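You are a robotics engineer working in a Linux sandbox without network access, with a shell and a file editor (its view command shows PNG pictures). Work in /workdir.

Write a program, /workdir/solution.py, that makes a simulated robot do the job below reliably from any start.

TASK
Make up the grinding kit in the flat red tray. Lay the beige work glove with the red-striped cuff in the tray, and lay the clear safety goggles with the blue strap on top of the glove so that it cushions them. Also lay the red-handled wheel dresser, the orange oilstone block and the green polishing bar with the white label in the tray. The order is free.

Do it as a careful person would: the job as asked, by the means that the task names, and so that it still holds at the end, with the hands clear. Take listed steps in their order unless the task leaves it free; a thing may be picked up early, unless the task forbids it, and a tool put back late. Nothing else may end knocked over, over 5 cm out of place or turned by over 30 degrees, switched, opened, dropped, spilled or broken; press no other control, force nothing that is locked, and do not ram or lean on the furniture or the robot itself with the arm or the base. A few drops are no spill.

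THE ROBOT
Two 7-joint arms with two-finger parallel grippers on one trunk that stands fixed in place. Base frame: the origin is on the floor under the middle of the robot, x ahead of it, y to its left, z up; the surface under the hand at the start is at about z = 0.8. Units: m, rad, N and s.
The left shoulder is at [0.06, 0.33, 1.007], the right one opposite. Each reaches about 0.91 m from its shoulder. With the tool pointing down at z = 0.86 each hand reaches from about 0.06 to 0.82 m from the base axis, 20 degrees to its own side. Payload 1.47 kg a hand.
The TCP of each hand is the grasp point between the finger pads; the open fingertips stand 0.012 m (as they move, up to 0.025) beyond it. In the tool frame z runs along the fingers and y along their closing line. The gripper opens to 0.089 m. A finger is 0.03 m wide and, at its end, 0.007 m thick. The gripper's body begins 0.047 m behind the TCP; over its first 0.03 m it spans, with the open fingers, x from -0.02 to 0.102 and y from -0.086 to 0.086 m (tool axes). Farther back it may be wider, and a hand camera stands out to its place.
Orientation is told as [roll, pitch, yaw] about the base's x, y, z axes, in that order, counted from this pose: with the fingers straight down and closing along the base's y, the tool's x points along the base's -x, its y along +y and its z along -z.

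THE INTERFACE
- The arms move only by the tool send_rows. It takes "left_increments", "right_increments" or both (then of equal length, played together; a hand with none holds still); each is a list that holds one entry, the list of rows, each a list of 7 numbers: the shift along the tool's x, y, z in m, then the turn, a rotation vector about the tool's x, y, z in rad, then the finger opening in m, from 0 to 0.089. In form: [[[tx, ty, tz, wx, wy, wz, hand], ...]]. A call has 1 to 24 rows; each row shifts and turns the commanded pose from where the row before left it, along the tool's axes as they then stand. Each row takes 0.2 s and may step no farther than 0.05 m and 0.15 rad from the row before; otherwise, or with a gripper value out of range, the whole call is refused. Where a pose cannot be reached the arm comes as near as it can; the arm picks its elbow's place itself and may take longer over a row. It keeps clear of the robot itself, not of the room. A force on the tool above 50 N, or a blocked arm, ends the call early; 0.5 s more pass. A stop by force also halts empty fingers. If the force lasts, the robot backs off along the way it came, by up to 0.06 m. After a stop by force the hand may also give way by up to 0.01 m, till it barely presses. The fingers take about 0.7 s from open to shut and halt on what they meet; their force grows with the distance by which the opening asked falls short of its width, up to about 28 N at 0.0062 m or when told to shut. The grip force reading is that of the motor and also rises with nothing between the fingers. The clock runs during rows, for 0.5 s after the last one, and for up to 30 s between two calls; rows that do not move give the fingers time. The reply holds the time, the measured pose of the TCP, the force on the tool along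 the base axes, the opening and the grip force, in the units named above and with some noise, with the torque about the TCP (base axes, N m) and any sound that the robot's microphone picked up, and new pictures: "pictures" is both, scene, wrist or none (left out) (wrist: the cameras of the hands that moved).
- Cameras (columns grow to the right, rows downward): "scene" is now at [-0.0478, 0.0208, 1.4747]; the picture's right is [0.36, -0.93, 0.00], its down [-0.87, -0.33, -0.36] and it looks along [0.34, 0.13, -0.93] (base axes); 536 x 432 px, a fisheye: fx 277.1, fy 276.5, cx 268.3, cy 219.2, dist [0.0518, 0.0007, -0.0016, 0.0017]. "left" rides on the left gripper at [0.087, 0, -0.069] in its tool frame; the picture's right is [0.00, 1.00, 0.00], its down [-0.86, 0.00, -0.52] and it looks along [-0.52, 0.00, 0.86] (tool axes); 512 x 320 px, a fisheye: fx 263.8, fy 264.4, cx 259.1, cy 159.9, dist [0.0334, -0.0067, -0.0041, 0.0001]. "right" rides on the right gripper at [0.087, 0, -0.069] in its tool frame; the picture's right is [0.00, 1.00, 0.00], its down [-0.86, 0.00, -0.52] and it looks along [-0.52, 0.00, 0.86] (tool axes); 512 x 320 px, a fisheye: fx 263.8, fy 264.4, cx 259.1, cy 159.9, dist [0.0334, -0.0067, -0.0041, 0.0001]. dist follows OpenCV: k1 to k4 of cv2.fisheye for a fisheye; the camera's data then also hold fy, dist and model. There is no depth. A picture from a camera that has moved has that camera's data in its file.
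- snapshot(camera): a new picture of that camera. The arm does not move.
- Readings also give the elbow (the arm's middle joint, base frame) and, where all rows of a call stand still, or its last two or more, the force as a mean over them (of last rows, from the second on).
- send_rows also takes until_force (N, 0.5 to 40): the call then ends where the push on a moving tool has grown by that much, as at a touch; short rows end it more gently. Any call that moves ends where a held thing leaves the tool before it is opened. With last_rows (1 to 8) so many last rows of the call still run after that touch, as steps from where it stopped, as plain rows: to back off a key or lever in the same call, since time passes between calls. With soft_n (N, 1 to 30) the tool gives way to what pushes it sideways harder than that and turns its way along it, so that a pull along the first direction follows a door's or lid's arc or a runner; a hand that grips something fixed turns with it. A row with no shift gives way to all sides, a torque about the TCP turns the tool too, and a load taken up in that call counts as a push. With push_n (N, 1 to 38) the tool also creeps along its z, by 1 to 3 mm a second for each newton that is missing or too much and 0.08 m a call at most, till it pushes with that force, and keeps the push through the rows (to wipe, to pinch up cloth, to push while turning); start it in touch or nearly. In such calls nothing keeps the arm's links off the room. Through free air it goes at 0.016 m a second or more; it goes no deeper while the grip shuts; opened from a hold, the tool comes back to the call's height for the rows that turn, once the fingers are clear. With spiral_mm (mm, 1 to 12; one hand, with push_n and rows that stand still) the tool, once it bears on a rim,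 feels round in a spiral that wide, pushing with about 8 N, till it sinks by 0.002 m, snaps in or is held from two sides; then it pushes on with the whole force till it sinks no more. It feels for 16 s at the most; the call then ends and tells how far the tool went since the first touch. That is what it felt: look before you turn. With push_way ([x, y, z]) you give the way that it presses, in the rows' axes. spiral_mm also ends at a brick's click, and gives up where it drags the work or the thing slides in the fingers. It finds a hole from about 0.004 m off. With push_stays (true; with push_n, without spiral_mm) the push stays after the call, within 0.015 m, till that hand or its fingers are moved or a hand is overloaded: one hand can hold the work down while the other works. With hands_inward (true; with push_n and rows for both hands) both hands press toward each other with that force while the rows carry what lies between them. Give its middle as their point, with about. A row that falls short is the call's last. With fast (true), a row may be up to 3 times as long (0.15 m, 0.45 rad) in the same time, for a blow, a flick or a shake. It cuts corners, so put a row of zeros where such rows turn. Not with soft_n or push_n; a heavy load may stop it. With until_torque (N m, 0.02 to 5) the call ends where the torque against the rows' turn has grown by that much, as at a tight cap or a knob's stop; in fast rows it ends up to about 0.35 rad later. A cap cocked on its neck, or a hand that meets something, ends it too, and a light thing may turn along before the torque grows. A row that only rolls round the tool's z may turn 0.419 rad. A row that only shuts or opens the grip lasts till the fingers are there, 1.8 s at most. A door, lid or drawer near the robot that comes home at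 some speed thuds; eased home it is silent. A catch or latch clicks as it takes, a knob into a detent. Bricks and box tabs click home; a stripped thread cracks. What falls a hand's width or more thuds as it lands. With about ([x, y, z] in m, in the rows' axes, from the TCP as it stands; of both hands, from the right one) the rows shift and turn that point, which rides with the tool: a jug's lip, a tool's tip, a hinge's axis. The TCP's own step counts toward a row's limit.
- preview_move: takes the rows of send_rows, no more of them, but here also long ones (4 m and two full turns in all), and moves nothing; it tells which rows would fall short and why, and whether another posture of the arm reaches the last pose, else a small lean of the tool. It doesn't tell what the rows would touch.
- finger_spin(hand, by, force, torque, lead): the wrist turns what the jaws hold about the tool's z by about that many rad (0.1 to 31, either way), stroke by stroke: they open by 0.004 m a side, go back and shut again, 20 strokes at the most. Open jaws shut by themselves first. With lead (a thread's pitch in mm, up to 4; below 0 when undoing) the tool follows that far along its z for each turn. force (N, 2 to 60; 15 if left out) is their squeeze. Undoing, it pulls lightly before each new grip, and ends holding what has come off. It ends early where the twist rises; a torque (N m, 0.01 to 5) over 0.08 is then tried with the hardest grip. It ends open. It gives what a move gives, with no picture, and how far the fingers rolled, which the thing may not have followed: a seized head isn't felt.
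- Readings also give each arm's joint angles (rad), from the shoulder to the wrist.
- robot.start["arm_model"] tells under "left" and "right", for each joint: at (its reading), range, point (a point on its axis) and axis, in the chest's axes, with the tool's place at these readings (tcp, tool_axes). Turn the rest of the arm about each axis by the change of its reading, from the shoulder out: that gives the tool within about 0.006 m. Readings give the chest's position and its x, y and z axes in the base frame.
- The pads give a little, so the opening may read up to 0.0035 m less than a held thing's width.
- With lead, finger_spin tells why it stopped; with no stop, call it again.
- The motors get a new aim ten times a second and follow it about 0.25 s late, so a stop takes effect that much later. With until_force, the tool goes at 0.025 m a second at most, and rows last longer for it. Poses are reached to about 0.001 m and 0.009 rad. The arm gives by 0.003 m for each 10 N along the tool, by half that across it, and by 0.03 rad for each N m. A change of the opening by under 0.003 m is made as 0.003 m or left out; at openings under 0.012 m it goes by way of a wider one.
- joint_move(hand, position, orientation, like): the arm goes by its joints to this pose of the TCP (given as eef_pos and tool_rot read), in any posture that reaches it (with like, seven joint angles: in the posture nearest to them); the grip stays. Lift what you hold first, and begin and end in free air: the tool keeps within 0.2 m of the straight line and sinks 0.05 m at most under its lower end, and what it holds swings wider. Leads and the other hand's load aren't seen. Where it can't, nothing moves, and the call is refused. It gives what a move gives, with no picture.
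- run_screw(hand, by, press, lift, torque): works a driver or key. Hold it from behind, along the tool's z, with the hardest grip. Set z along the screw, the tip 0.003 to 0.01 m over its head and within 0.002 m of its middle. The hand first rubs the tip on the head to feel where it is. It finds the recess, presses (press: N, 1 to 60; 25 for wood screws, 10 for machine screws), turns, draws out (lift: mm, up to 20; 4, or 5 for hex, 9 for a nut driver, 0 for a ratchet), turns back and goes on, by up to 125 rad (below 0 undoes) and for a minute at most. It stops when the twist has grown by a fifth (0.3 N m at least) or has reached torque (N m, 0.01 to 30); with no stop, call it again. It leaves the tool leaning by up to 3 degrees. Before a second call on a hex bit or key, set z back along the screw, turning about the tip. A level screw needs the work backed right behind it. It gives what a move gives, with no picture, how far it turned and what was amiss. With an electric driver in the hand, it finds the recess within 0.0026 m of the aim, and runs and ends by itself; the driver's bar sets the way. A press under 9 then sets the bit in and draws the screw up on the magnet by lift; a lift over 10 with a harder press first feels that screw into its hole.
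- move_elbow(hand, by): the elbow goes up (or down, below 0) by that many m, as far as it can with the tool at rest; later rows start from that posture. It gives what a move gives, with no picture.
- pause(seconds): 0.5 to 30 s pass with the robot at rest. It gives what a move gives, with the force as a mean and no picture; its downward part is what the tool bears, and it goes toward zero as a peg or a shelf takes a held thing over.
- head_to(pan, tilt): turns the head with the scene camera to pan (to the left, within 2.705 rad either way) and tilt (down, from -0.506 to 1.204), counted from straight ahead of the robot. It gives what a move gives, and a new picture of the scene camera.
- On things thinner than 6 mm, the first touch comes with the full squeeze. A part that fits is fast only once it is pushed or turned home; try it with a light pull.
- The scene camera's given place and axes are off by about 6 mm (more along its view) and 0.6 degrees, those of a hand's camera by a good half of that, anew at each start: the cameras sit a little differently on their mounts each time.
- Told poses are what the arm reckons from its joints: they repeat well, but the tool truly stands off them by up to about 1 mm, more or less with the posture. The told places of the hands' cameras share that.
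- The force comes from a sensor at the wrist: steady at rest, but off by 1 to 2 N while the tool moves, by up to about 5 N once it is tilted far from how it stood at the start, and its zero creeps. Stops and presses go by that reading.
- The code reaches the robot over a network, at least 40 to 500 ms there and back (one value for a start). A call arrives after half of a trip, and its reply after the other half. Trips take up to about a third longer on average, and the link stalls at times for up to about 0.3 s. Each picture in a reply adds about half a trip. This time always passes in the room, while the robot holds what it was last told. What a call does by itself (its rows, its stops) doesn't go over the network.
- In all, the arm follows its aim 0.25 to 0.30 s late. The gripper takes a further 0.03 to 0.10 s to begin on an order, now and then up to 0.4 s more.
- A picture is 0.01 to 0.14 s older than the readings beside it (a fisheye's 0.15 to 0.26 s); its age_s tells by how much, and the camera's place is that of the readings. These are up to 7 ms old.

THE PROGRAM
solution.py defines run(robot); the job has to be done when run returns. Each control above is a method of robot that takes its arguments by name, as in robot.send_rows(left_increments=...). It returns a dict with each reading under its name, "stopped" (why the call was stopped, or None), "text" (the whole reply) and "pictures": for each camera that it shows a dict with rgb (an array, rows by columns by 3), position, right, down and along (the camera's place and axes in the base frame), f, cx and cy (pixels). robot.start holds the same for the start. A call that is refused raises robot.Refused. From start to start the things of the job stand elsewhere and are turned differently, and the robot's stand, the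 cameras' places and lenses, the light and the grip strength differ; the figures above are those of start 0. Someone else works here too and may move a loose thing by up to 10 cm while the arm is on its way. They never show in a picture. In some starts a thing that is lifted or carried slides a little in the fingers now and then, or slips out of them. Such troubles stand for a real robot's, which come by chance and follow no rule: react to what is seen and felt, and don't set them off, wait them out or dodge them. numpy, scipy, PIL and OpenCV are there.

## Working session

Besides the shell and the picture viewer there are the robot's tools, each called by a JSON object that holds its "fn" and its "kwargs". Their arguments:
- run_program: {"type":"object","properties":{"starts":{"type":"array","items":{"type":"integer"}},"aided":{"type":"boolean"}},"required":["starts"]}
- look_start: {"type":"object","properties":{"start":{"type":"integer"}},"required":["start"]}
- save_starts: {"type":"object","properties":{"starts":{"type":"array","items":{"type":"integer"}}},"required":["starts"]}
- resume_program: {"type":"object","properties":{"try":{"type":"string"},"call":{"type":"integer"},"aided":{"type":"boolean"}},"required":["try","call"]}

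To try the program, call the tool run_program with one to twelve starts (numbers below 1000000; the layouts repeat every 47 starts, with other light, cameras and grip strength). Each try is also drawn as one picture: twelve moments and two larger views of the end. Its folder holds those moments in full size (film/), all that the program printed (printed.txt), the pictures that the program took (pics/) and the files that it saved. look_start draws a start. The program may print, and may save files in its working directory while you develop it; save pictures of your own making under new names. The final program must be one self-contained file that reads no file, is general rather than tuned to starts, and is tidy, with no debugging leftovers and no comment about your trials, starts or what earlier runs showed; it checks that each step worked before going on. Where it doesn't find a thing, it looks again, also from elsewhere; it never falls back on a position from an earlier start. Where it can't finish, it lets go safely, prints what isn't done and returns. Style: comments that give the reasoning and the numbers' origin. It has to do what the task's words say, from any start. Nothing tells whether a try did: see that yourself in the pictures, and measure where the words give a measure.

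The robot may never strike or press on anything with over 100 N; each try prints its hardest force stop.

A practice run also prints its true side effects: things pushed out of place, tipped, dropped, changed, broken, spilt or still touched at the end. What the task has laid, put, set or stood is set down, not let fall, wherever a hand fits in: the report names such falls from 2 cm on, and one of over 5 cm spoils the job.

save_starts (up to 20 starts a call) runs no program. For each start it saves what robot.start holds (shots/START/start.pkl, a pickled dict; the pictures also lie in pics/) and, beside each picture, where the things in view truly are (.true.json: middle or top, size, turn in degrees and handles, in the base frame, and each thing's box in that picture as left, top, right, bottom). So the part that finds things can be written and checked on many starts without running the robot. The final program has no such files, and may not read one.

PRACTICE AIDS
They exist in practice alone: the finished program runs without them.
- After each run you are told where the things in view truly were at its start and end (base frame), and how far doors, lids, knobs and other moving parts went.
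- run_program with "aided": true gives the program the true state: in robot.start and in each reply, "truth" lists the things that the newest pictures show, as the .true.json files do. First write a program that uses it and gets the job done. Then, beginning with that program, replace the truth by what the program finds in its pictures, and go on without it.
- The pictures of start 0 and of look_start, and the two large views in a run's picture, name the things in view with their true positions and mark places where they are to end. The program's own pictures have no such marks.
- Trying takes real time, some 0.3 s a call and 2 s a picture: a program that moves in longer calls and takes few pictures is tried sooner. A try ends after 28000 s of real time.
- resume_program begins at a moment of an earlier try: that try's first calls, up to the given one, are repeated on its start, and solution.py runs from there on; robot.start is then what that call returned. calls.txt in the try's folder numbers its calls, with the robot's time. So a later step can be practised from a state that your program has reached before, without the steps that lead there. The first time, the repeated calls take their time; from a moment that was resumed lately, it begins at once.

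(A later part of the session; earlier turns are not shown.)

```bash
cd /workdir; cat dev/src/c_plan.py
```

```text
# ------------------------------------------------------------ grips and plans

# What the pads close on: its middle in the thing's own axes, its thickness, and
# the height down to which the fingertips go.  The goggles are taken by the frame,
# one finger inside the strap and above the nose piece.
Hold = namedtuple('Hold', 'middle width floor')
HOLD = {
    'bar': Hold((0, 0, 0.016), 0.035, 0.004),
    'stone': Hold((0, 0, 0.011), 0.040, 0.003),
    'dresser': Hold((0.012, 0, 0.012), 0.023, 0.003),
    'goggles': Hold((0, -0.055, 0.062), 0.046, 0.029),
    'glove': Hold((0, 0, 0.045), 0.029, 0.030),     # by a raised side strip, see below
}
PITCHES = (0, 0.15, 0.3, 0.45, 0.6)
# Rolling lifts one finger, so the lower the thing, the less it may roll.
ROLL_LIMIT = {'bar': 0.34, 'stone': 0.18, 'dresser': 0.18, 'goggles': 0.3}
CARRY = 0.045       # loads travel this high: over the 25 mm rim, and a slip is no long fall
EASE = 0.007        # each finger backs off this far to let go between other things

# The glove is a flat slab too wide for the jaws.  It bends only along two lines,
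# 27 mm to each side of its middle, so a side strip is folded up and then gripped.
FOLD_LINE = 0.027
GLOVE_EDGE = {-1: 0.071, 1: 0.077}      # from the middle; +1 is the thumb's side
GLOVE_DROP = 0.105                      # how far the rest hangs down below a fold line

# pick: the tool's pose in the thing's own axes; hold: the same for setting it down;
# spot: where it goes, in the axes of the tray (goggles: of the glove).
Plan = namedtuple('Plan', 'cost hand opening pick hold spot side', defaults=(0,))


def hover_height(name):
    """How far over its grip a hand has its fingertips 18 mm clear of the thing."""
    return SIZE[name][2] + 0.018 - (0.004 if name == 'glove' else HOLD[name].floor)


def grip_pose(hold, axes, opening, shift=0.0):
    """The tool aimed at the hold's middle (plus a shift along u), its lowest tip at the floor."""
    tips = np.vstack([finger_points(w)[:12] for w in (opening, hold.width)])
    lowest = (axes[..., 2, :] @ tips.T).min(-1)
    depth = (hold.floor - hold.middle[2] - lowest) / axes[..., 2, 2]
    return hold.middle + np.multiply.outer(shift, EX) + depth[..., None] * axes[..., 2], axes


def best_picks(name, hand, places):
    """The cheapest way to pick a thing up, for each camera side, pitch and grip point.

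    These stay the same till it is set down.  For the farthest spots a tool is held
    30 mm off its middle.  Far things that lie across the arm also need some roll,
    or jaws that come askew and turn the thing as they shut.
    """
    hold, obstacles = HOLD[name], blocks(places, [name])
    rolls = ROLL_LIMIT[name] * np.linspace(-1, 1, 5)
    skews = (0, -0.2, 0.2, -0.4, 0.4) if name in TOOLS else (0,)
    leans = [(pitch, 0) for pitch in PITCHES] + [(PITCHES[-1], 0.03)] * (name in TOOLS)
    towards, pitches, shifts = np.array([(side, pitch, -back * np.cos(side)) for side in (0, np.pi)
                                         for pitch, back in leans]).T[..., None]
    best = [Plan(np.inf, hand, 0, None, None, None)] * len(towards)
    for skew, slack in itertools.product(skews, (0.03, 0.018)):
        opening = min(WIDEST, hold.width / np.cos(skew) + 0.045 * abs(np.tan(skew)) + slack)
        picks = grip_pose(hold, tool_axes(towards + skew, pitches, rolls), opening, shifts)
        poses = pose_at(places[name], picks)
        costs = (np.maximum(effort(hand, poses, opening, obstacles),
                            effort(hand, raised(poses, hover_height(name)), opening, obstacles))
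                 + 3 * pitches ** 2 + 2 * (rolls / ROLL_LIMIT[name]) ** 2 + 80 * abs(shifts)
                 + 5 * abs(skew) + 1.0 * (slack < 0.02))
        for i, j in enumerate(costs.argmin(1)):
            if costs[i, j] < best[i].cost:
                level = tool_axes(towards[i, 0], pitches[i, 0], rolls[j] / 2)
                best[i] = Plan(costs[i, j], hand, opening, (picks[0][i, j], picks[1][i, j]),
                               grip_pose(hold, level, hold.width, shifts[i, 0]), None)
    return [plan for plan in best if plan.cost < NEVER]


def poses_over(under, spots, hold):
    """Tool poses in the base frame that bring a held thing to each of many spots."""
    turns = rot(UP, spots[:, 2])
    return pose_at(under, (spots[:, [0, 1, 3]] + turns @ hold[0], turns @ hold[1]))


def turning(hand, a, b):
    """A small cost for twisting the wrist between two poses."""
    return 0.3 * abs(posture(hand, a)[3] - posture(hand, b)[3])


def footprints(name, spots):
    """Half sizes, along the tray's axes, of a tool at the spots and of the fingers on it."""
    halves = np.array([np.array(SIZE[name][:2]) / 2, [0.05, HOLD[name].width / 2 + EASE + 0.011]])
    across = abs(np.sin(spots[:, 2])) > 0.5
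    return np.where(across[:, None, None], halves[:, ::-1], halves)


def tool_options(name, hands, places):
    """All spots in the tray that a tool can be brought to: spots, costs and plans."""
    tray = places['tray']
    grid = itertools.product(np.arange(-0.18, 0.181, 0.012), np.arange(-0.108, 0.109, 0.009),
                             np.arange(4) * np.pi / 2, [TRAY_FLOOR - BENCH])
    spots = np.array(list(grid))
    wall_gap = (TRAY_ROOM - abs(spots[:, :2]) - footprints(name, spots).max(1)).min(1)
    spots, wall_gap = spots[wall_gap > 0.003], wall_gap[wall_gap > 0.003]
    plans = [plan for hand in hands for plan in best_picks(name, hand, places)]
    if not plans:
        return spots[:0], np.zeros(0), []
    costs = []
    for plan in plans:
        poses = raised(poses_over(tray, spots, plan.hold), CARRY)
        costs.append(plan.cost + strain(plan.hand, poses)
                     + turning(plan.hand, pose_at(places[name], plan.pick), poses))
    which, costs = np.argmin(costs, 0), np.min(costs, 0) + crowding(wall_gap)
    # A tool fills the same room end for end: keep the cheaper way round.
    order = np.argsort(costs)
    rooms = np.round(np.c_[spots[order, :2], abs(np.sin(spots[order, 2]))], 4) + 0.0
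    keep = order[np.unique(rooms, axis=0, return_index=True)[1]]
    keep = keep[costs[keep] < NEVER]
    return spots[keep], costs[keep], [plans[i] for i in which[keep]]


def share_out(options, places, waiting):
    """Spots for up to three tools together: the whole cost, and each one's plan.

    options: tool_options by name.  waiting: what will have left its present place.
    """
    obstacles = blocks(places, ['tray', *waiting])
    short = {}
    for name, (spots, costs, plans) in options.items():
        fingers = finger_points(HOLD[name].width + 2 * EASE)[12:18] * [3, 1, 0]
        points = np.vstack([outline(name), fingers])
        points = carried(points, poses_over(places['tray'], spots, (np.zeros(3), np.eye(3))))
        costs = costs + crowding(clearance(points, obstacles))
        # The cheapest spot of each 24 x 18 mm cell keeps the joint search small.
        order = np.argsort(costs)
        cells = np.c_[np.floor(spots[order, :2] / [0.024, 0.018] + 0.25),
                      abs(np.sin(spots[order, 2])) > 0.5]
        keep = order[np.sort(np.unique(cells, axis=0, return_index=True)[1])][:160]
        keep = keep[costs[keep] < NEVER]
        if len(keep):
            short[name] = spots[keep], costs[keep], [plans[i] for i in keep]
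    names = list(short)
    total = np.zeros([len(short[name][0]) for name in names], np.float32)

    def spread(values, *axes):
        return values.reshape([n if i in axes else 1 for i, n in enumerate(total.shape)])

    for i, name in enumerate(names):
        total += spread(short[name][1], i)
    for (i, a), (j, b) in itertools.combinations(enumerate(names), 2):
        offset = abs(short[a][0][:, None, :2] - short[b][0][None, :, :2])
        size_a, size_b = footprints(a, short[a][0]), footprints(b, short[b][0])
        gaps = [(offset - size_a[:, None, m] - size_b[None, :, n]).max(-1)
                for m, n in ((0, 0), (0, 1), (1, 0))]   # both are never held at once
        total += spread(crowding(np.min(gaps, 0)), i, j)
    best = np.unravel_index(total.argmin(), total.shape)
    chosen = {name: short[name][2][k]._replace(spot=Place(*short[name][0][k]))
              for name, k in zip(names, best)}
    return float(total[best]) + NEVER * (len(options) - len(names)), chosen


def plan_tool(name, hands, places, waiting):
    """A plan for one tool that leaves room for the others that are still waiting."""
    others = [other for other in waiting if other in TOOLS and other != name and other in places]
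    options = {other: tool_options(other, HANDS, places) for other in others}
    options[name] = tool_options(name, hands, places)
    cost, chosen = share_out(options, places, [name, *waiting])
    if cost >= NEVER:
        cost, chosen = share_out({name: options[name]}, places, [name])
    return chosen.get(name)


def plan_goggles(hands, places):
    """The goggles go on the glove's middle, best with strap and frame along its length."""
    yaws = np.arange(24) * np.pi / 12
    spots = np.array([(u - 0.012 * np.sin(yaw) * abs(np.cos(yaw)), 0.012 * np.cos(yaw) ** 3, yaw,
                       SIZE['glove'][2]) for u in (0, -0.025, 0.025) for yaw in yaws])
    obstacles, best = blocks(places, ['goggles']), None
    for plan in [plan for hand in hands for plan in best_picks('goggles', hand, places)]:
        poses = poses_over(places['glove'], spots, plan.hold)
        costs = (plan.cost + effort(plan.hand, raised(poses, 0.04), plan.opening, obstacles)
                 + turning(plan.hand, pose_at(places['goggles'], plan.pick), poses)
                 + 2 * np.cos(spots[:, 2]) ** 2 + 40 * abs(spots[:, 0]))
        if costs.min() < (best.cost if best else NEVER):
            best = plan._replace(cost=costs.min(), spot=Place(*spots[costs.argmin()]))
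    return best


def fold_up(side, towards):
    """How the fingers fold a side strip up: (position, axes, opening) in the glove's axes.

    One fingertip holds the glove's middle down.  The other starts 10 mm outside
    the edge, closes by 16 mm, which takes up any error in the edge's place, and
    rolls the strip round its fold line till it stays up by itself (77 degrees).
    Gives the closing poses, the rolling poses and the fold line's new place.
    """
    out, x_axis = side * EY, np.cos(towards) * EX
    outer = (GLOVE_EDGE[side] + 0.010) * out + 0.006 * UP
    inner = outer - 0.0857 * out + 0.020 * UP           # 0.088 m off, on the glove's top
    line = (FOLD_LINE - 0.006) * out + 0.013 * UP
    strip = GLOVE_EDGE[side] - FOLD_LINE

    def pose(tip):
        opening = np.linalg.norm(tip - inner)
        along = np.cross(x_axis, tip - inner) / opening
        along *= -np.sign(along[2])
        return ((tip + inner) / 2 - overhang(opening) * along,
                np.stack([x_axis, np.cross(along, x_axis), along], 1), opening)

    closing = [pose(outer - by * out) for by in (0, 0, 0, 0, 0.004, 0.008, 0.012, 0.016, 0.016)]
    rolling = [pose(line + (strip - by) * (np.cos(angle) * out + np.sin(angle) * UP))
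               for angle, by in zip(np.linspace(-0.15, 1.35, 16), np.linspace(0, 0.004, 16))]
    return closing, rolling, line


def strip_grip(side, towards, pitch, roll=0.0):
    """The tool's pose on a raised strip, which leans outwards by roll, in the glove's axes."""
    position, axes = grip_pose(HOLD['glove'], tool_axes(towards, pitch), HOLD['glove'].width)
    lean = rot(EX, -side * roll)
    return side * FOLD_LINE * EY + 0.013 * UP + lean @ (position - 0.013 * UP), lean @ axes


def draping(side, hold):
    """Tool positions, in the laid glove's axes, that let the hanging glove down flat.

    Its low edge lands first and the hand swings down round it, pulling a little
    all the way so that the glove cannot buckle.
    """
    angles = np.linspace(np.pi / 2, 0, 9)[:, None]
    arc = GLOVE_DROP * (np.sin(angles) * UP - 1.05 * (1 - np.cos(angles)) * side * EY)
    return hold[0] + np.vstack([arc[0] + CARRY * UP, arc])


def plan_glove(hands, places, waiting):
    """Which strip to lift, and the corner of the tray that leaves most room for the tools."""
    glove, tray, obstacles = places['glove'], places['tray'], blocks(places, ['glove'])
    options = {name: tool_options(name, HANDS, places)
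               for name in waiting if name in TOOLS and name in places}
    corner = TRAY_ROOM - np.array(SIZE['glove'][:2]) / 2 - 0.022     # 22 mm from two walls
    spots, rooms = [], []
    for u, v in itertools.product((-corner[0], 0, corner[0]), (-corner[1], corner[1])):
        spot = Place(u, v, 0, TRAY_FLOOR - BENCH)
        room = share_out(options, {**places, 'glove': place_on(tray, spot)}, list(options))[0]
        spots += [spot, spot._replace(yaw=np.pi)]
        rooms += [min(room, 100)] * 2
    spots, best = np.array(spots), None
    for hand, side, towards in itertools.product(hands, (-1, 1), (0, np.pi)):
        closing, rolling, _ = fold_up(side, towards)
        folding = max(effort(hand, pose_at(glove, pose), pose[2], obstacles)
                      for pose in (closing[0], rolling[5], rolling[10], rolling[-1]))
        for pitch, roll in itertools.product(PITCHES, (0.25, 0, 0.5)):
            pick, hold = strip_grip(side, towards, pitch), strip_grip(side, towards, pitch, roll)
            at = pose_at(glove, pick)
            lifting = max(effort(hand, at, WIDEST, obstacles),
                          strain(hand, raised(at, GLOVE_DROP + CARRY)))
            if folding + lifting >= NEVER:
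                break
            laying = [effort(hand, poses_over(tray, spots, (position, hold[1])), 0.06, obstacles)
                      for position in draping(side, hold)[::3]]
            # With the strip towards the near wall, the loose edge lands in free room.
            loose_edge_at_wall = side * np.cos(spots[:, 2]) * spots[:, 1] < 0
            costs = (folding + lifting + np.max(laying, 0) + rooms + 3 * loose_edge_at_wall
                     + turning(hand, at, poses_over(tray, spots, hold))
                     + 5 * pitch ** 2 + 3 * abs(roll - 0.25) + 0.5 * (side > 0))
            if costs.min() < (best.cost if best else NEVER):
                best = Plan(costs.min(), hand, WIDEST, pick, hold, Place(*spots[costs.argmin()]), side)
    return best
```

```bash
cd /workdir; cat dev/src/d_job.py
```

```text
# --------------------------------------------------------------------- the job

# Parked out to the sides, the arms hide nothing of the bench from the head camera.
PARKING = {'left': np.array([0.17, 0.62, 1.12]), 'right': np.array([0.17, -0.62, 1.12])}
ELBOW_UP = [-1.2, -0.5, 0.0, 2.2, 0.0, 1.4, 0.0]    # joint angles near that pose, for both arms
TOUCH = 3.0         # N; a moving tool's force reading is off by up to 2 N
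VIEW_DISTANCE = {'tray': 0.42, 'glove': 0.34, 'goggles': 0.28}      # 0.24 for the tools
ATTEMPTS = 5        # for each thing


class Job:
    def __init__(self, robot):
        self.robot = robot
        self.readings = dict(robot.start)
        self.opening = dict.fromkeys(HANDS, WIDEST)     # as last asked for
        self.parked = set()
        self.places = {}        # where each thing was last seen
        self.laid = set()       # what has been set down gently and not dropped since

    # ---- moving

    def call(self, control, **arguments):
        reply = getattr(self.robot, control)(**arguments)
        self.readings.update(reply)
        return reply

    def pose(self, hand):
        turn = Rotation.from_euler('xyz', self.readings[hand + '_tool_rot']).as_matrix()
        return np.array(self.readings[hand + '_eef_pos']), turn @ ZERO_TURN

    def width(self, hand):
        return self.readings[hand + '_width']

    def play(self, hand, poses, **options):
        """One call through (position, axes, opening) steps; gives why it stopped, or None."""
        rows = [[*(a[1].T @ (b[0] - a[0])), *Rotation.from_matrix(a[1].T @ b[1]).as_rotvec(),
                 min(b[2], WIDEST)] for a, b in zip(poses, poses[1:])]
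        self.opening[hand] = rows[-1][6]
        self.parked.discard(hand)
        rows = np.array(rows).tolist()
        return self.call('send_rows', **{hand + '_increments': [rows]}, **options)['stopped']

    def follow(self, hand, poses, step=0.045, opening=None, **options):
        """Move through the poses, by at most `step` a row; gives why it stopped, or None."""
        opening = self.opening[hand] if opening is None else opening
        steps = []
        for a, b in zip([self.pose(hand), *poses], poses):
            angle = Rotation.from_matrix(a[1].T @ b[1]).magnitude()
            count = int(max(np.linalg.norm(b[0] - a[0]) / step, angle / 0.135)) + 1
            steps += zip(*between(a, b, np.arange(1, count + 1) / count), [opening] * count)
        for first in range(0, len(steps), 24):
            # Later calls go on from the commanded pose, which the step before names.
            before = steps[first - 1] if first else self.pose(hand)
            stopped = self.play(hand, [before, *steps[first:first + 24]], **options)
            if stopped:
                return stopped
        return None

    def reach(self, hand, poses, **options):
        """Follow an empty hand's way to its end.

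        Coming off a thing that the fingers only touched stops a call as if it had been lost.
        """
        for _ in range(3):
            stopped = self.follow(hand, poses, **options)
            if not stopped or 'left the tool' not in stopped:
                break
            here = self.pose(hand)[0]
            poses = poses[int(np.argmin([np.linalg.norm(p[0] - here) for p in poses])):]
        if stopped or np.linalg.norm(self.pose(hand)[0] - poses[-1][0]) > 0.012:
            raise Setback(f'the {hand} hand did not get where it was sent ({stopped})')

    def set_fingers(self, hand, opening):
        here = self.pose(hand)
        self.play(hand, [here, (*here, opening)])

    def travel(self, hand, goal, opening=WIDEST):
        """Bring an empty hand to a pose, past all the things."""
        widest = max(opening, self.opening[hand])
        way, _ = route(hand, self.pose(hand), goal, widest, blocks(self.places))
        self.reach(hand, way, opening=opening)

    def lower(self, hand, goal, beyond=0.0):
        """Go to a pose and on downwards till a touch; gives how far above the pose it ended."""
        for _ in range(3):
            stopped = self.follow(hand, [raised(goal, -beyond)], step=0.005, until_force=TOUCH)
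            if not stopped or 'left the tool' not in stopped:
                break
        return self.pose(hand)[0][2] - goal[0][2]

    def rise(self, hand, by):
        """Draw an empty hand up out of the things, and back a little where it is stretched."""
        position, axes = self.pose(hand)
        back = unit((SHOULDER[hand] - position) * [1, 1, 0])
        excess = max(0.0, posture(hand, (position + by * UP, axes))[1] - 0.64)
        self.reach(hand, [(position + by * UP + excess * back, axes)], step=0.02)

    def park(self, hand):
        """Take an arm aside, and give it a posture with room in every joint."""
        if hand in self.parked:
            return
        goal = PARKING[hand], tool_axes(heading(PARKING[hand] - SHOULDER[hand]))
        if self.pose(hand)[0][2] < 1.0:     # a joint move may sink and stray: first get clear
            self.travel(hand, goal)
        turn = Rotation.from_matrix(goal[1] @ ZERO_TURN).as_euler('xyz')
        self.call('joint_move', hand=hand, position=goal[0].tolist(), orientation=turn.tolist(),
                  like=ELBOW_UP)
        self.parked.add(hand)

    # ---- looking

    def look(self, camera):
        """Take a picture and bring the places up to date; gives the names of what it showed."""
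        picture = self.call('snapshot', camera=camera)['pictures'][camera]
        return update_places(self.places, picture, self.readings.get(camera + '_width'))

    def survey(self):
        for hand in HANDS:
            self.park(hand)
        picture = self.call('head_to', pan=0.2, tilt=0.85)['pictures']['scene']
        return update_places(self.places, picture, None)

    def view(self, hand, target, distance, axes=None):
        """Look at a point with a hand's camera, the other arm being out of the way."""
        self.park(HANDS[hand == 'left'])
        axes = self.pose(hand)[1] if axes is None else axes
        upright = tool_axes(heading(axes[:, 0]))
        self.travel(hand, lookout(hand, np.asarray(target), upright, distance, blocks(self.places)))
        return self.look(hand)

    def inspect(self, hand, name, axes=None):
        """Measure a thing from close by; where it is not, look for it."""
        for _ in range(3):
            if name not in self.places and not self.search(name):
                break
            place = self.places[name]
            target = [place.x, place.y, place.z + SIZE[name][2] / 2]
            seen = self.view(hand, target, VIEW_DISTANCE.get(name, 0.24), axes)
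            if name not in seen:
                self.places.pop(name, None)
            elif np.hypot(self.places[name].x - place.x, self.places[name].y - place.y) < 0.04:
                return
        raise Setback(f'the {name} is not to be seen')

    def search(self, name):
        """Look for a thing with the head camera, then over the bench with each hand's."""
        self.survey()
        for x, y in ((0.6, 0.0), (0.7, 0.45), (0.4, 0.4), (0.7, -0.35), (0.4, -0.3)):
            if name not in self.places:
                self.view(HANDS[y < 0], [x, y, BENCH], 0.45)
        return name in self.places

    # ---- one thing

    def in_place(self, name):
        """Whether a thing, as last seen, lies where the task wants it."""
        under = 'glove' if name == 'goggles' else 'tray'
        if not (name in self.laid and name in self.places and under in self.places):
            return False
        place = self.places[name]
        if name == 'goggles':       # the frame and the strap's back both stand on the glove
            feet = to_own(self.places['glove'], to_base(place, [(0, -0.045, 0), (0, 0.04, 0)]))
            return self.in_place('glove') and (abs(feet[:, :2]) < [0.115, 0.062]).all()
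        points = to_base(place, outline(name))
        inside = (abs(to_own(self.places['tray'], points)[:, :2]) < TRAY_ROOM + 0.003).all()
        others = blocks(self.places, ['tray', 'goggles', name] if name in TOOLS else SIZE)
        return inside and clearance(points, others) > -0.008

    def plan(self, name, hands):
        waiting = [other for other in ORDER if other != name and not self.in_place(other)]
        for needed in (name, 'glove' if name == 'goggles' else 'tray'):
            if needed not in self.places and not self.search(needed):
                raise Setback(f'the {needed} is not to be seen')
        if name == 'glove':
            return plan_glove(hands, self.places, waiting)
        if name == 'goggles':
            return plan_goggles(hands, self.places)
        return plan_tool(name, hands, self.places, waiting)

    def first_pose(self, name, plan):
        """Where the hand first meets the thing."""
        if name == 'glove':
            closing = fold_up(plan.side, heading(plan.pick[1][:, 0]))[0]
            return pose_at(self.places[name], closing[0])
        return pose_at(self.places[name], plan.pick)

    def approach(self, name):
        """Plan, and bring the open hand over the thing; a last look shows it is still there."""
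        plan = self.plan(name, HANDS)
        hand = plan.hand if plan else HANDS[self.places[name].y < 0]
        self.inspect(hand, name, plan and self.first_pose(name, plan)[1])
        for _ in range(3):
            plan = self.plan(name, [hand])
            if plan is None:
                raise Setback(f'there is no way to grip the {name} and set it down')
            before = self.places[name]
            self.travel(hand, raised(self.first_pose(name, plan), hover_height(name)), plan.opening)
            self.look(hand)
            if name in self.places and apart(self.places[name], before) < 0.012:
                return plan
            self.inspect(hand, name)
        raise Setback(f'the {name} does not stay where it was seen')

    def holds(self, hand, name):
        """Whether the fingers stand about as far apart as the thing is thick."""
        return -0.012 < self.width(hand) - HOLD[name].width < 0.022

    def grip(self, name, hand, pose):
        """Sink the open fingers round a thing and shut them."""
        above = pose[0] * [1, 1, 0] + self.pose(hand)[0] * UP, pose[1]
        if np.linalg.norm(above[0] - self.pose(hand)[0]) > 0.004:
            self.reach(hand, [above])
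        if self.lower(hand, pose) > 0.006:
            raise Setback(f'the fingers met something above the {name}')
        self.laid.discard(name)
        self.set_fingers(hand, 0.0)
        if not self.holds(hand, name):
            raise Setback(f'the fingers did not close on the {name}')

    def haul(self, name, hand, poses, **options):
        """Move a held thing; gives why the move stopped, or None."""
        stopped = self.follow(hand, poses, **options)
        if not self.holds(hand, name):
            self.places.pop(name, None)
            raise Setback(f'the {name} slipped out of the fingers')
        return stopped

    def carry(self, name, hand, goal, load):
        """Carry a held thing to a pose.  load: its points, measured from the TCP.

        A thing may slide down in the fingers, which shows in their opening, and it
        would then drag along whatever it meets.  So the way is gone in short
        stretches, by touch near other things, and higher after any sign of a slide.
        """
        obstacles, first = blocks(self.places, [name]), self.pose(hand)

        def load_at(pose):
            return load @ rot(UP, heading(pose[1][:, 0]) - heading(first[1][:, 0])).T

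        for higher in (0.0, 0.02, 0.04):
            start, width = raised(self.pose(hand), min(higher, 0.02)), self.width(hand)
            way, _ = route(hand, start, raised(goal, higher), width, obstacles, load_at(start))
            near = [clearance(pose[0] + load_at(pose) - CARRY * UP, obstacles) < 0.03 for pose in way]
            for i in range(0, len(way), 3):
                options = {'until_force': TOUCH} if any(near[i:i + 3]) else {}
                stopped = self.haul(name, hand, way[i:i + 3], step=0.032, **options)
                if stopped or (higher < 0.04 and abs(self.width(hand) - width) > 0.0012):
                    break
            else:
                return
        raise Setback(f'the way with the {name} is barred')

    def move_thing(self, name, plan):
        """Take a tool or the goggles to the planned spot and set it down by touch."""
        hand, place = plan.hand, self.places[name]
        self.grip(name, hand, self.first_pose(name, plan))
        load = to_base(place, outline(name)) - self.pose(hand)[0]
        del self.places[name]
        self.haul(name, hand, [raised(self.pose(hand), CARRY)], step=0.012)
        target = place_on(self.places['glove' if name == 'goggles' else 'tray'], plan.spot)
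        goal = pose_at(target, plan.hold)
        self.carry(name, hand, raised(goal, BENCH + CARRY - target.z), load)
        self.lower(hand, goal, beyond=0.004)
        held = self.holds(hand, name)
        self.set_fingers(hand, min(WIDEST, max(self.width(hand), HOLD[name].width) + 2 * EASE))
        self.places[name] = target
        self.rise(hand, hover_height(name))
        if not held:
            raise Setback(f'the {name} slipped out as it was set down')

    def fold_strip(self, plan):
        """Fold one side strip of the glove up; gives the pose for gripping it."""
        hand, glove = plan.hand, self.places['glove']
        closing, rolling, line = fold_up(plan.side, heading(plan.pick[1][:, 0]))
        start = pose_at(glove, closing[0])
        self.reach(hand, [(start[0] * [1, 1, 0] + self.pose(hand)[0] * UP, start[1])],
                   opening=closing[0][2])
        if abs(self.lower(hand, start, beyond=0.008)) > 0.0065:
            raise Setback('the fingers did not come down astride the edge of the glove')
        self.laid.discard('glove')
        for poses in (closing, rolling):    # 8 N keeps the glove under the inner fingertip
            self.play(hand, poses, push_n=8)
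        position, axes = self.pose(hand)
        out = rot(UP, glove.yaw) @ (plan.side * EY)
        self.reach(hand, [(position + 0.003 * out + 0.012 * UP, axes)], step=0.004)
        pick = pose_at(glove, (plan.pick[0] + (line[1] - plan.side * FOLD_LINE) * EY, plan.pick[1]))
        self.reach(hand, [raised(pick, 0.033)], step=0.01, opening=WIDEST)
        return pick

    def smooth(self, hand, pose, sides):
        """Stroke raised strips of the glove flat, from its middle outwards.

        pose: any tool pose in the glove's axes that the arm reaches there.
        """
        glove, self.opening[hand] = self.places['glove'], 0.0
        over_top = SIZE['glove'][2] + 0.007
        middle = grip_pose(Hold((0, 0, over_top), 0.0, over_top), pose[1], 0.0)
        for side in sides:
            start, end = (pose_at(glove, (middle[0] + side * v * EY, middle[1])) for v in (-0.012, 0.055))
            self.reach(hand, [raised(start, 0.04), raised(start, 0.04)])
            self.lower(hand, start)
            self.follow(hand, [end], step=0.005, until_force=2 * TOUCH)
            self.rise(hand, 0.04)

    def move_glove(self, plan):
        """Lift the glove by a folded-up strip, and drape it over the planned spot."""
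        hand, glove = plan.hand, self.places['glove']
        self.grip('glove', hand, self.fold_strip(plan))
        del self.places['glove']
        # Going up over its middle keeps the trailing side inside the room it lay in.
        position, axes = self.pose(hand)
        inwards = rot(UP, glove.yaw) @ (-plan.side * EY)
        self.haul('glove', hand, [(position + 0.035 * inwards + (GLOVE_DROP + CARRY) * UP, axes)],
                  step=0.015)
        hanging = outline('glove') * [1, 0.3, 0] - (GLOVE_DROP + plan.pick[0][2]) * UP
        target = place_on(self.places['tray'], plan.spot)
        way = [pose_at(target, (position, plan.hold[1])) for position in draping(plan.side, plan.hold)]
        self.carry('glove', hand, way[0], hanging @ rot(UP, glove.yaw).T)
        self.haul('glove', hand, way[1:-2], step=0.012, until_force=2 * TOUCH)
        self.lower(hand, way[-1])
        held = self.holds(hand, 'glove')
        self.set_fingers(hand, 0.06)
        self.places['glove'] = target
        position, axes = self.pose(hand)
        self.reach(hand, [(position - 0.045 * axes[:, 2], axes)], step=0.012)
        if not held:
            raise Setback('the glove slipped out as it was laid down')
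        self.smooth(hand, plan.hold, [plan.side])

    def put(self, name):
        """One attempt at one thing, ending with a look at how it lies."""
        plan = self.approach(name)
        if name == 'glove':
            self.move_glove(plan)
        else:
            self.move_thing(name, plan)
        self.laid.add(name)
        self.inspect(plan.hand, 'tray')

    def let_go(self):
        """After a setback: set down whatever a hand still holds, and get the hands clear."""
        for hand in set(HANDS) - self.parked:
            position, axes = self.pose(hand)
            if self.opening[hand] == 0 and self.width(hand) > 0.008:
                self.lower(hand, (position * [1, 1, 0] + (BENCH + 0.027) * UP, axes))
            if self.opening[hand] == 0:
                self.set_fingers(hand, min(WIDEST, self.width(hand) + 2 * EASE))
            for _ in range(3):
                if self.pose(hand)[0][2] < BENCH + 0.1:
                    position, axes = self.pose(hand)
                    self.follow(hand, [(position * [1, 1, 0] + (BENCH + 0.11) * UP, axes)], step=0.02)

    def work(self):
        """Do what is not done yet, till all is done or the attempts are used up."""
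        self.survey()
        self.inspect('left', 'tray')
        attempts = dict.fromkeys(ORDER, ATTEMPTS)
        while True:
            due = [name for name in ORDER if attempts[name] and not self.in_place(name)
                   and (name != 'goggles' or self.in_place('glove'))]
            if not due:
                return
            attempts[due[0]] -= 1
            try:
                self.put(due[0])
            except (Setback, self.robot.Refused) as setback:
                print(f'{due[0]}: {setback}')
                self.let_go()


def run(robot):
    job = Job(robot)
    job.work()
    for hand in HANDS:
        job.park(hand)
    missing = [name for name in ORDER if not job.in_place(name)]
    print('Not done: ' + ', '.join(missing) if missing else 'The kit is made up.')
```

```bash
cd /workdir; cat dev/src/shim.py dev/src/shim_truth.py; cat dev/x6.py; cat dev/x2.py; cat dev/lg.sh; cat dev/cam.py; cat dev/mont.py; ls shots | head -30; ls shots/0
```

```text
# ---- DEV logging
import pickle, sys, time
np.set_printoptions(precision=3, suppress=True, linewidth=200)
_NM={'red tray':'tray','work gloves':'glove','safety goggles':'goggles','polishing bar':'bar','oilstone':'stone','wheel dresser':'dresser','spindle oil aerosol can':'can'}
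_truth={}; _n=[0]
def _stack():
    f=sys._getframe(2); out=[]
    while f and f.f_code.co_name!='work' and len(out)<9:
        if f.f_code.co_name not in ('play','follow','call','_call','_w'): out.append(f.f_code.co_name)
        f=f.f_back
    return '<'.join(out[:3])
_call0=Job.call
def _call(self,control,**a):
    r=_call0(self,control,**a); _n[0]+=1
    h=a.get('hand') or ('left' if 'left_increments' in a else 'right' if 'right_increments' in a else None)
    if h:
        n=len(a.get(h+'_increments',[[]])[0]); o={k:v for k,v in a.items() if k in('until_force','push_n')}
        print('%3d %6.1f %s %-28s n%-2d %s p %s r %s F %s w %.4f q %s %s'%(_n[0],r['clock'],h[0],_stack(),n,''.join(k[0]+str(v) for k,v in o.items()),r[h+'_eef_pos'],np.round(r[h+'_tool_rot'],2).tolist(),r[h+'_force'],r[h+'_width'],np.round(r[h+'_joint angles'],1).tolist(),('STOP '+r['stopped'][:110]) if r['stopped'] else ''))
        for line in r['text'].split('\n'):
            if any(w in line.lower() for w in ('sound','thud','short','heard')): print('      TEXT',line[:200])
    if r.get('pictures'):
        _truth.clear()
        for t in r.get('truth') or []:
            if t['name'] in _NM: _truth[_NM[t['name']]]=t
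            elif t['name']=='tray': _truth.setdefault('tray',dict(centre=t['top'],yaw=t['yaw'],foot_top_z=[0.8,0.825],tilt=0))
            else: print('      OTHER',t)
        for c,p in r['pictures'].items():
            if not globals().get('MOCK'): pickle.dump(dict(picture=p,camera=c,width=self.readings.get(c+'_width'),truth=dict(_truth),places={k:tuple(v) for k,v in self.places.items()},where=_stack(),readings={k:v for k,v in self.readings.items() if k not in('pictures','truth','text')}),open('view_%03d_%s.pkl'%(_n[0],c),'wb'))
            print('%3d %6.1f PICTURE %s %s'%(_n[0],self.readings['clock'],c,_stack()),' '.join('%s(%.3f %.3f %d z%.3f-%.3f t%d)'%(k,*t['centre'][:2],t['yaw'],*t['foot_top_z'],t['tilt']) for k,t in _truth.items()))
    return r
Job.call=_call
_plan0=Job.plan
def _plan(self,name,hands):
    t=time.time(); p=_plan0(self,name,hands)
    ang=lambda R:np.round([np.arcsin(np.clip(R[2,0]/np.hypot(R[2,0],R[2,2]),-1,1)),np.arcsin(R[2,1]),heading(R[:,1])+np.pi/2],2)
    if p is None: print('    PLAN',name,'NONE')
    else:
        tg=place_on(self.places['glove' if name=='goggles' else 'tray'],p.spot)
        print('    PLAN %s %s cost %.1f open %.3f pick %s hold %s at %s spot %s side %d target %.3f %.3f %d (%.1fs)'%(name,p.hand,p.cost,p.opening,ang(p.pick[1]),ang(p.hold[1]),p.hold[0],np.array(p.spot)[:3],p.side,tg.x,tg.y,np.degrees(tg.yaw),time.time()-t))
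    return p
Job.plan=_plan
_route0=route
def route(*a,**k):
    w,c=_route0(*a,**k)
    if c>12: print('    ROUTE cost %.1f'%c,a[1][0],'->',a[2][0])
    return w,c

_init0=Job.__init__
def _init(self,robot):
    _init0(self,robot)
    for t in robot.start.get('truth') or []:
        if globals().get('USE_TRUTH') and _NM.get(t['name'])=='can': self.places['can']=Place(*t['centre'][:2],0,BENCH)
Job.__init__=_init
import io, contextlib
_run0=run
def run(robot):
    # the full log goes to a file; only setbacks are printed
    buf=io.StringIO()
    try:
        with contextlib.redirect_stdout(buf): _run0(robot)
    finally:
        open('log.txt','w').write(buf.getvalue())
        for line in buf.getvalue().split('\n'):
            if line and not line[0] in ' 0123456789': print(line[:330])


# ---- DEV: truth in place of perception
USE_TRUTH = True
def update_places(places, picture, opening):
    seen = set()
    for name, t in _truth.items():
        if t['centre'][2] < 0.7: continue
        z = round(t['foot_top_z'][0], 3)
        z = BENCH if z < 0.801 else z
        places[name] = Place(t['centre'][0], t['centre'][1], np.radians(t['yaw']), z)
        seen.add(name)
    return seen


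def gt(job):
    t=[t for t in job.readings['truth'] if t['name']=='work gloves'][0]
    return Place(*t['centre'][:2],np.radians(t['yaw']),BENCH),t
def _run(robot):
    job=Job(robot); h='left'; job.opening[h]=0; side=-1
    job.call('snapshot',camera='left')
    g=Place(0.46,0.536,-1.62,BENCH)
    def rep(tag):
        p,t=gt(job); o=to_own(g,[p.x,p.y,BENCH])
        print('>%s in %.0f z %.0f %.0f tilt %d F %s T %s w %.1f'%(tag,-side*o[1]*1000,*((np.array(t['foot_top_z'])-0.8)*1000),t['tilt'],np.round(job.readings[h+'_force'],1).tolist(),job.readings[h+'_wrist_torque'],job.width(h)*1000),job.pose(h)[0])
    rep('hang')
    towards=0 if (rot(UP,g.yaw)@EX)@job.pose(h)[1][:,0]>0 else np.pi
    hold=strip_grip(side,towards,0,0.5)
    way=[pose_at(g,(p,hold[1])) for p in draping(side,hold)]
    job.follow(h,way[:1]); rep('over')
    job.follow(h,way[1:-2],step=0.012)
    dz=job.lower(h,way[-1],beyond=0.003); rep('down %.1f'%(dz*1000))
    def at(roll):
        p=strip_grip(side,towards,0,roll); return pose_at(g,(p[0]-dz*p[1][:,2],p[1]))
    for roll in (0.35,0.2,0.05,-0.1,-0.25):
        job.follow(h,[at(roll)],step=0.004); rep('roll %.2f'%roll)
    for roll in (0.2,0.35,0.45,0.52,0.6,0.7):
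        job.follow(h,[at(roll)],step=0.004); rep('roll %.2f'%roll)
        job.set_fingers(h,0.06); job.call('pause',seconds=1); rep('   open')
        job.set_fingers(h,0.0); rep('   shut')
_run0=_run


def gt(job):
    t=[t for t in job.readings['truth'] if t['name']=='work gloves'][0]
    return Place(*t['centre'][:2],np.radians(t['yaw']),BENCH),t
def fold2(side,towards,edge,slide,end,squeeze=0.002):
    out,x_axis=side*EY,np.cos(towards)*EX
    def pose(tip,inner):
        opening=np.linalg.norm(tip-inner); along=np.cross(x_axis,tip-inner)/opening; along*=-np.sign(along[2])
        return ((tip+inner)/2-overhang(opening)*along,np.stack([x_axis,np.cross(along,x_axis),along],1),opening)
    outer=(edge+0.010)*out+0.006*UP; inner=outer-0.0857*out+0.020*UP
    first=pose(outer,inner)
    outer=outer-0.016*out; inner=inner-0.016*out
    r=np.hypot(edge-FOLD_LINE,0.007); line=outer-(edge-FOLD_LINE)*out+0.007*UP
    closing=[pose(outer-by*out,inner) for by in (0,0,0,0,0.004,0.004)]
    angles=np.linspace(-0.15,end,int((end+0.15)/0.1)+1)
    rolling=[pose(line-(0.004-squeeze+slide*np.clip(a+0.15,0,1))*out+(r-squeeze)*(np.cos(a)*out+np.sin(a)*UP),inner) for a in angles]
    return first,closing,rolling,line-(0.004-squeeze+slide)*out
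def _run(robot):
    job=Job(robot); job.survey(); h='left'
    job.inspect(h,'glove')
    g,_=gt(job); ax=rot(UP,g.yaw)@EX
    Rr=rot(np.cross(-UP,ax),0.85)@np.stack([-ax,np.cross(-UP,-ax),-UP],1)
    job.call('joint_move',hand='right',position=(np.array([g.x,g.y,0.89])-0.21*ax).tolist(),orientation=Rotation.from_matrix(Rr@ZERO_TURN).as_euler('xyz').tolist(),like=[1,0.5,0,1.6,0,1,2.5])
    job.call('snapshot',camera='right')
    for side,edge,slide,end,push in ((-1,0.075,0.002,1.45,6),(1,0.080,0.002,1.45,6)):
        g,_=gt(job); job.places['glove']=g
        towards=0
        first,closing,rolling,line=fold2(side,towards,edge,slide,end)
        def rep(tag):
            p,t=gt(job); o=to_own(g,[p.x,p.y,BENCH]); pos,R=job.pose(h); w=job.width(h)
            tips=[to_own(g,pos+R@[0,s*w/2,overhang(w)])[1:]*[side,1]*1000 for s in (-1,1)]
            print('>%s in %.0f z %s F %s w %.1f g %.1f'%(tag,-side*o[1]*1000,np.round((np.array(t['foot_top_z'])-0.8)*1000),np.round(job.readings[h+'_force'],1).tolist(),job.width(h)*1000,job.readings[h+'_grasp_force']),np.round(tips,1).tolist(),_n[0])
        s=pose_at(g,first)
        job.reach(h,[raised(s,0.035)],opening=first[2]); 
        dz=job.lower(h,s,beyond=0.008)
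        s2=pose_at(g,closing[0])
        job.reach(h,[raised(s,dz+0.004),raised(s2,dz+0.004),raised(s2,dz+0.001)],step=0.004); rep('side')
        job.play(h,closing,push_n=push); rep('sq')
        for i in range(0,len(rolling)-1,2):
            part=rolling[i:i+3]
            st=job.play(h,part+[part[-1]]*2,push_n=push); rep('roll %d %s'%(i+2,(st or '')[:50]))
            if i>=6: job.call('snapshot',camera='right')
        position,axes=job.pose(h); out=rot(UP,g.yaw)@(side*EY)
        job.reach(h,[(position+0.006*UP,axes)],step=0.004); rep('off'); job.call('snapshot',camera='right')
        job.reach(h,[(position+0.02*UP,axes)],step=0.004); rep('off')
        pick=strip_grip(side,towards,0); at=pose_at(g,(pick[0]+(line[1]-side*FOLD_LINE)*EY,pick[1]))
        job.reach(h,[raised(at,0.033)],step=0.01,opening=WIDEST); rep('up')
        if gt(job)[1]['foot_top_z'][1]>0.83:
            job.places['glove']=place_on(g,Place(0,-side*0.015,0,0)); job.smooth(h,pick,[side]); rep('flat')
_run0=_run
# lg.sh run from to : compact log
sed -n "${2:-1},${3:-999}p" runs/$1*/log.txt | sed -E 's/ q \[[^]]*\]//; s/ +/ /g; s/stopped in row ([0-9]+) \((left|right) hand\): the/r\1/; s/, /,/g; s/force on the tool changed by as much as was asked/TOUCH/' | cut -c1-${4:-150}
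import numpy as np, cv2, json, pickle
def project(c,P):
    d=np.asarray(P,float)-np.asarray(c['position'])
    x=d@np.asarray(c['right']);y=d@np.asarray(c['down']);z=d@np.asarray(c['along'])
    r=np.hypot(x,y)+1e-12;t=np.arctan2(r,z);k=c['dist'];t2=t*t
    td=t*(1+t2*(k[0]+t2*(k[1]+t2*(k[2]+t2*k[3]))))
    u=c['f']*td*x/r+c['cx'];v=c['fy']*td*y/r+c['cy']
    u=np.where(t<1.4,u,-1e4)
    return np.stack([u,v],-1)
def load(path):
    c=json.load(open(path[:-4]+'.json')); c['rgb']=cv2.imread(path)[:,:,::-1].copy(); return c
def ortho(c,centre,yaw,z,half=(0.16,0.12),res=0.0004):
    u=np.arange(-half[0],half[0],res);v=np.arange(half[1],-half[1],-res)
    U,V=np.meshgrid(u,v)
    P=np.stack([centre[0]+U*np.cos(yaw)-V*np.sin(yaw),centre[1]+U*np.sin(yaw)+V*np.cos(yaw),np.full_like(U,z)],-1)
    uv=project(c,P).astype(np.float32)
    return cv2.remap(c['rgb'],uv[...,0],uv[...,1],cv2.INTER_CUBIC)
def grid(im,half=(0.16,0.12),res=0.0004,step=0.02):
    im=im.copy()
    for x in np.arange(-round(half[0]/step),round(half[0]/step)+1)*step:
        X=int(round((x+half[0])/res)); cv2.line(im,(X,0),(X,im.shape[0]),(0,255,255) if abs(x)>1e-6 else (255,255,0),1); cv2.putText(im,'%d'%round(x*1000),(X+2,12),0,0.35,(255,255,0))
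    for y in np.arange(-round(half[1]/step),round(half[1]/step)+1)*step:
        Y=int(round((half[1]-y)/res)); cv2.line(im,(0,Y),(im.shape[1],Y),(0,255,255) if abs(y)>1e-6 else (255,255,0),1); cv2.putText(im,'%d'%round(y*1000),(2,Y-2),0,0.35,(255,255,0))
    return im
def save(p,im): cv2.imwrite(p,im[:,:,::-1])
import sys,cv2,numpy as np
def mont(files,out,cols,scale=1.0):
    ims=[cv2.imread(f) for f in files]
    ims=[cv2.resize(i,None,fx=scale,fy=scale,interpolation=cv2.INTER_CUBIC) for i in ims]
    h=max(i.shape[0] for i in ims);w=max(i.shape[1] for i in ims)
    rows=(len(ims)+cols-1)//cols
    M=np.zeros((rows*h,cols*w,3),np.uint8)
    for k,i in enumerate(ims):
        cv2.putText(i,files[k][-28:],(2,12),0,0.4,(0,255,255),1)
        M[k//cols*h:k//cols*h+i.shape[0],k%cols*w:k%cols*w+i.shape[1]]=i
    cv2.imwrite(out,M)
if __name__=='__main__':
    mont(sys.argv[4:],sys.argv[1],int(sys.argv[2]),float(sys.argv[3]))
0
1
10
11
12
13
14
15
16
17
18
19
2
3
4
5
6
7
8
9
pics
start.pkl
```

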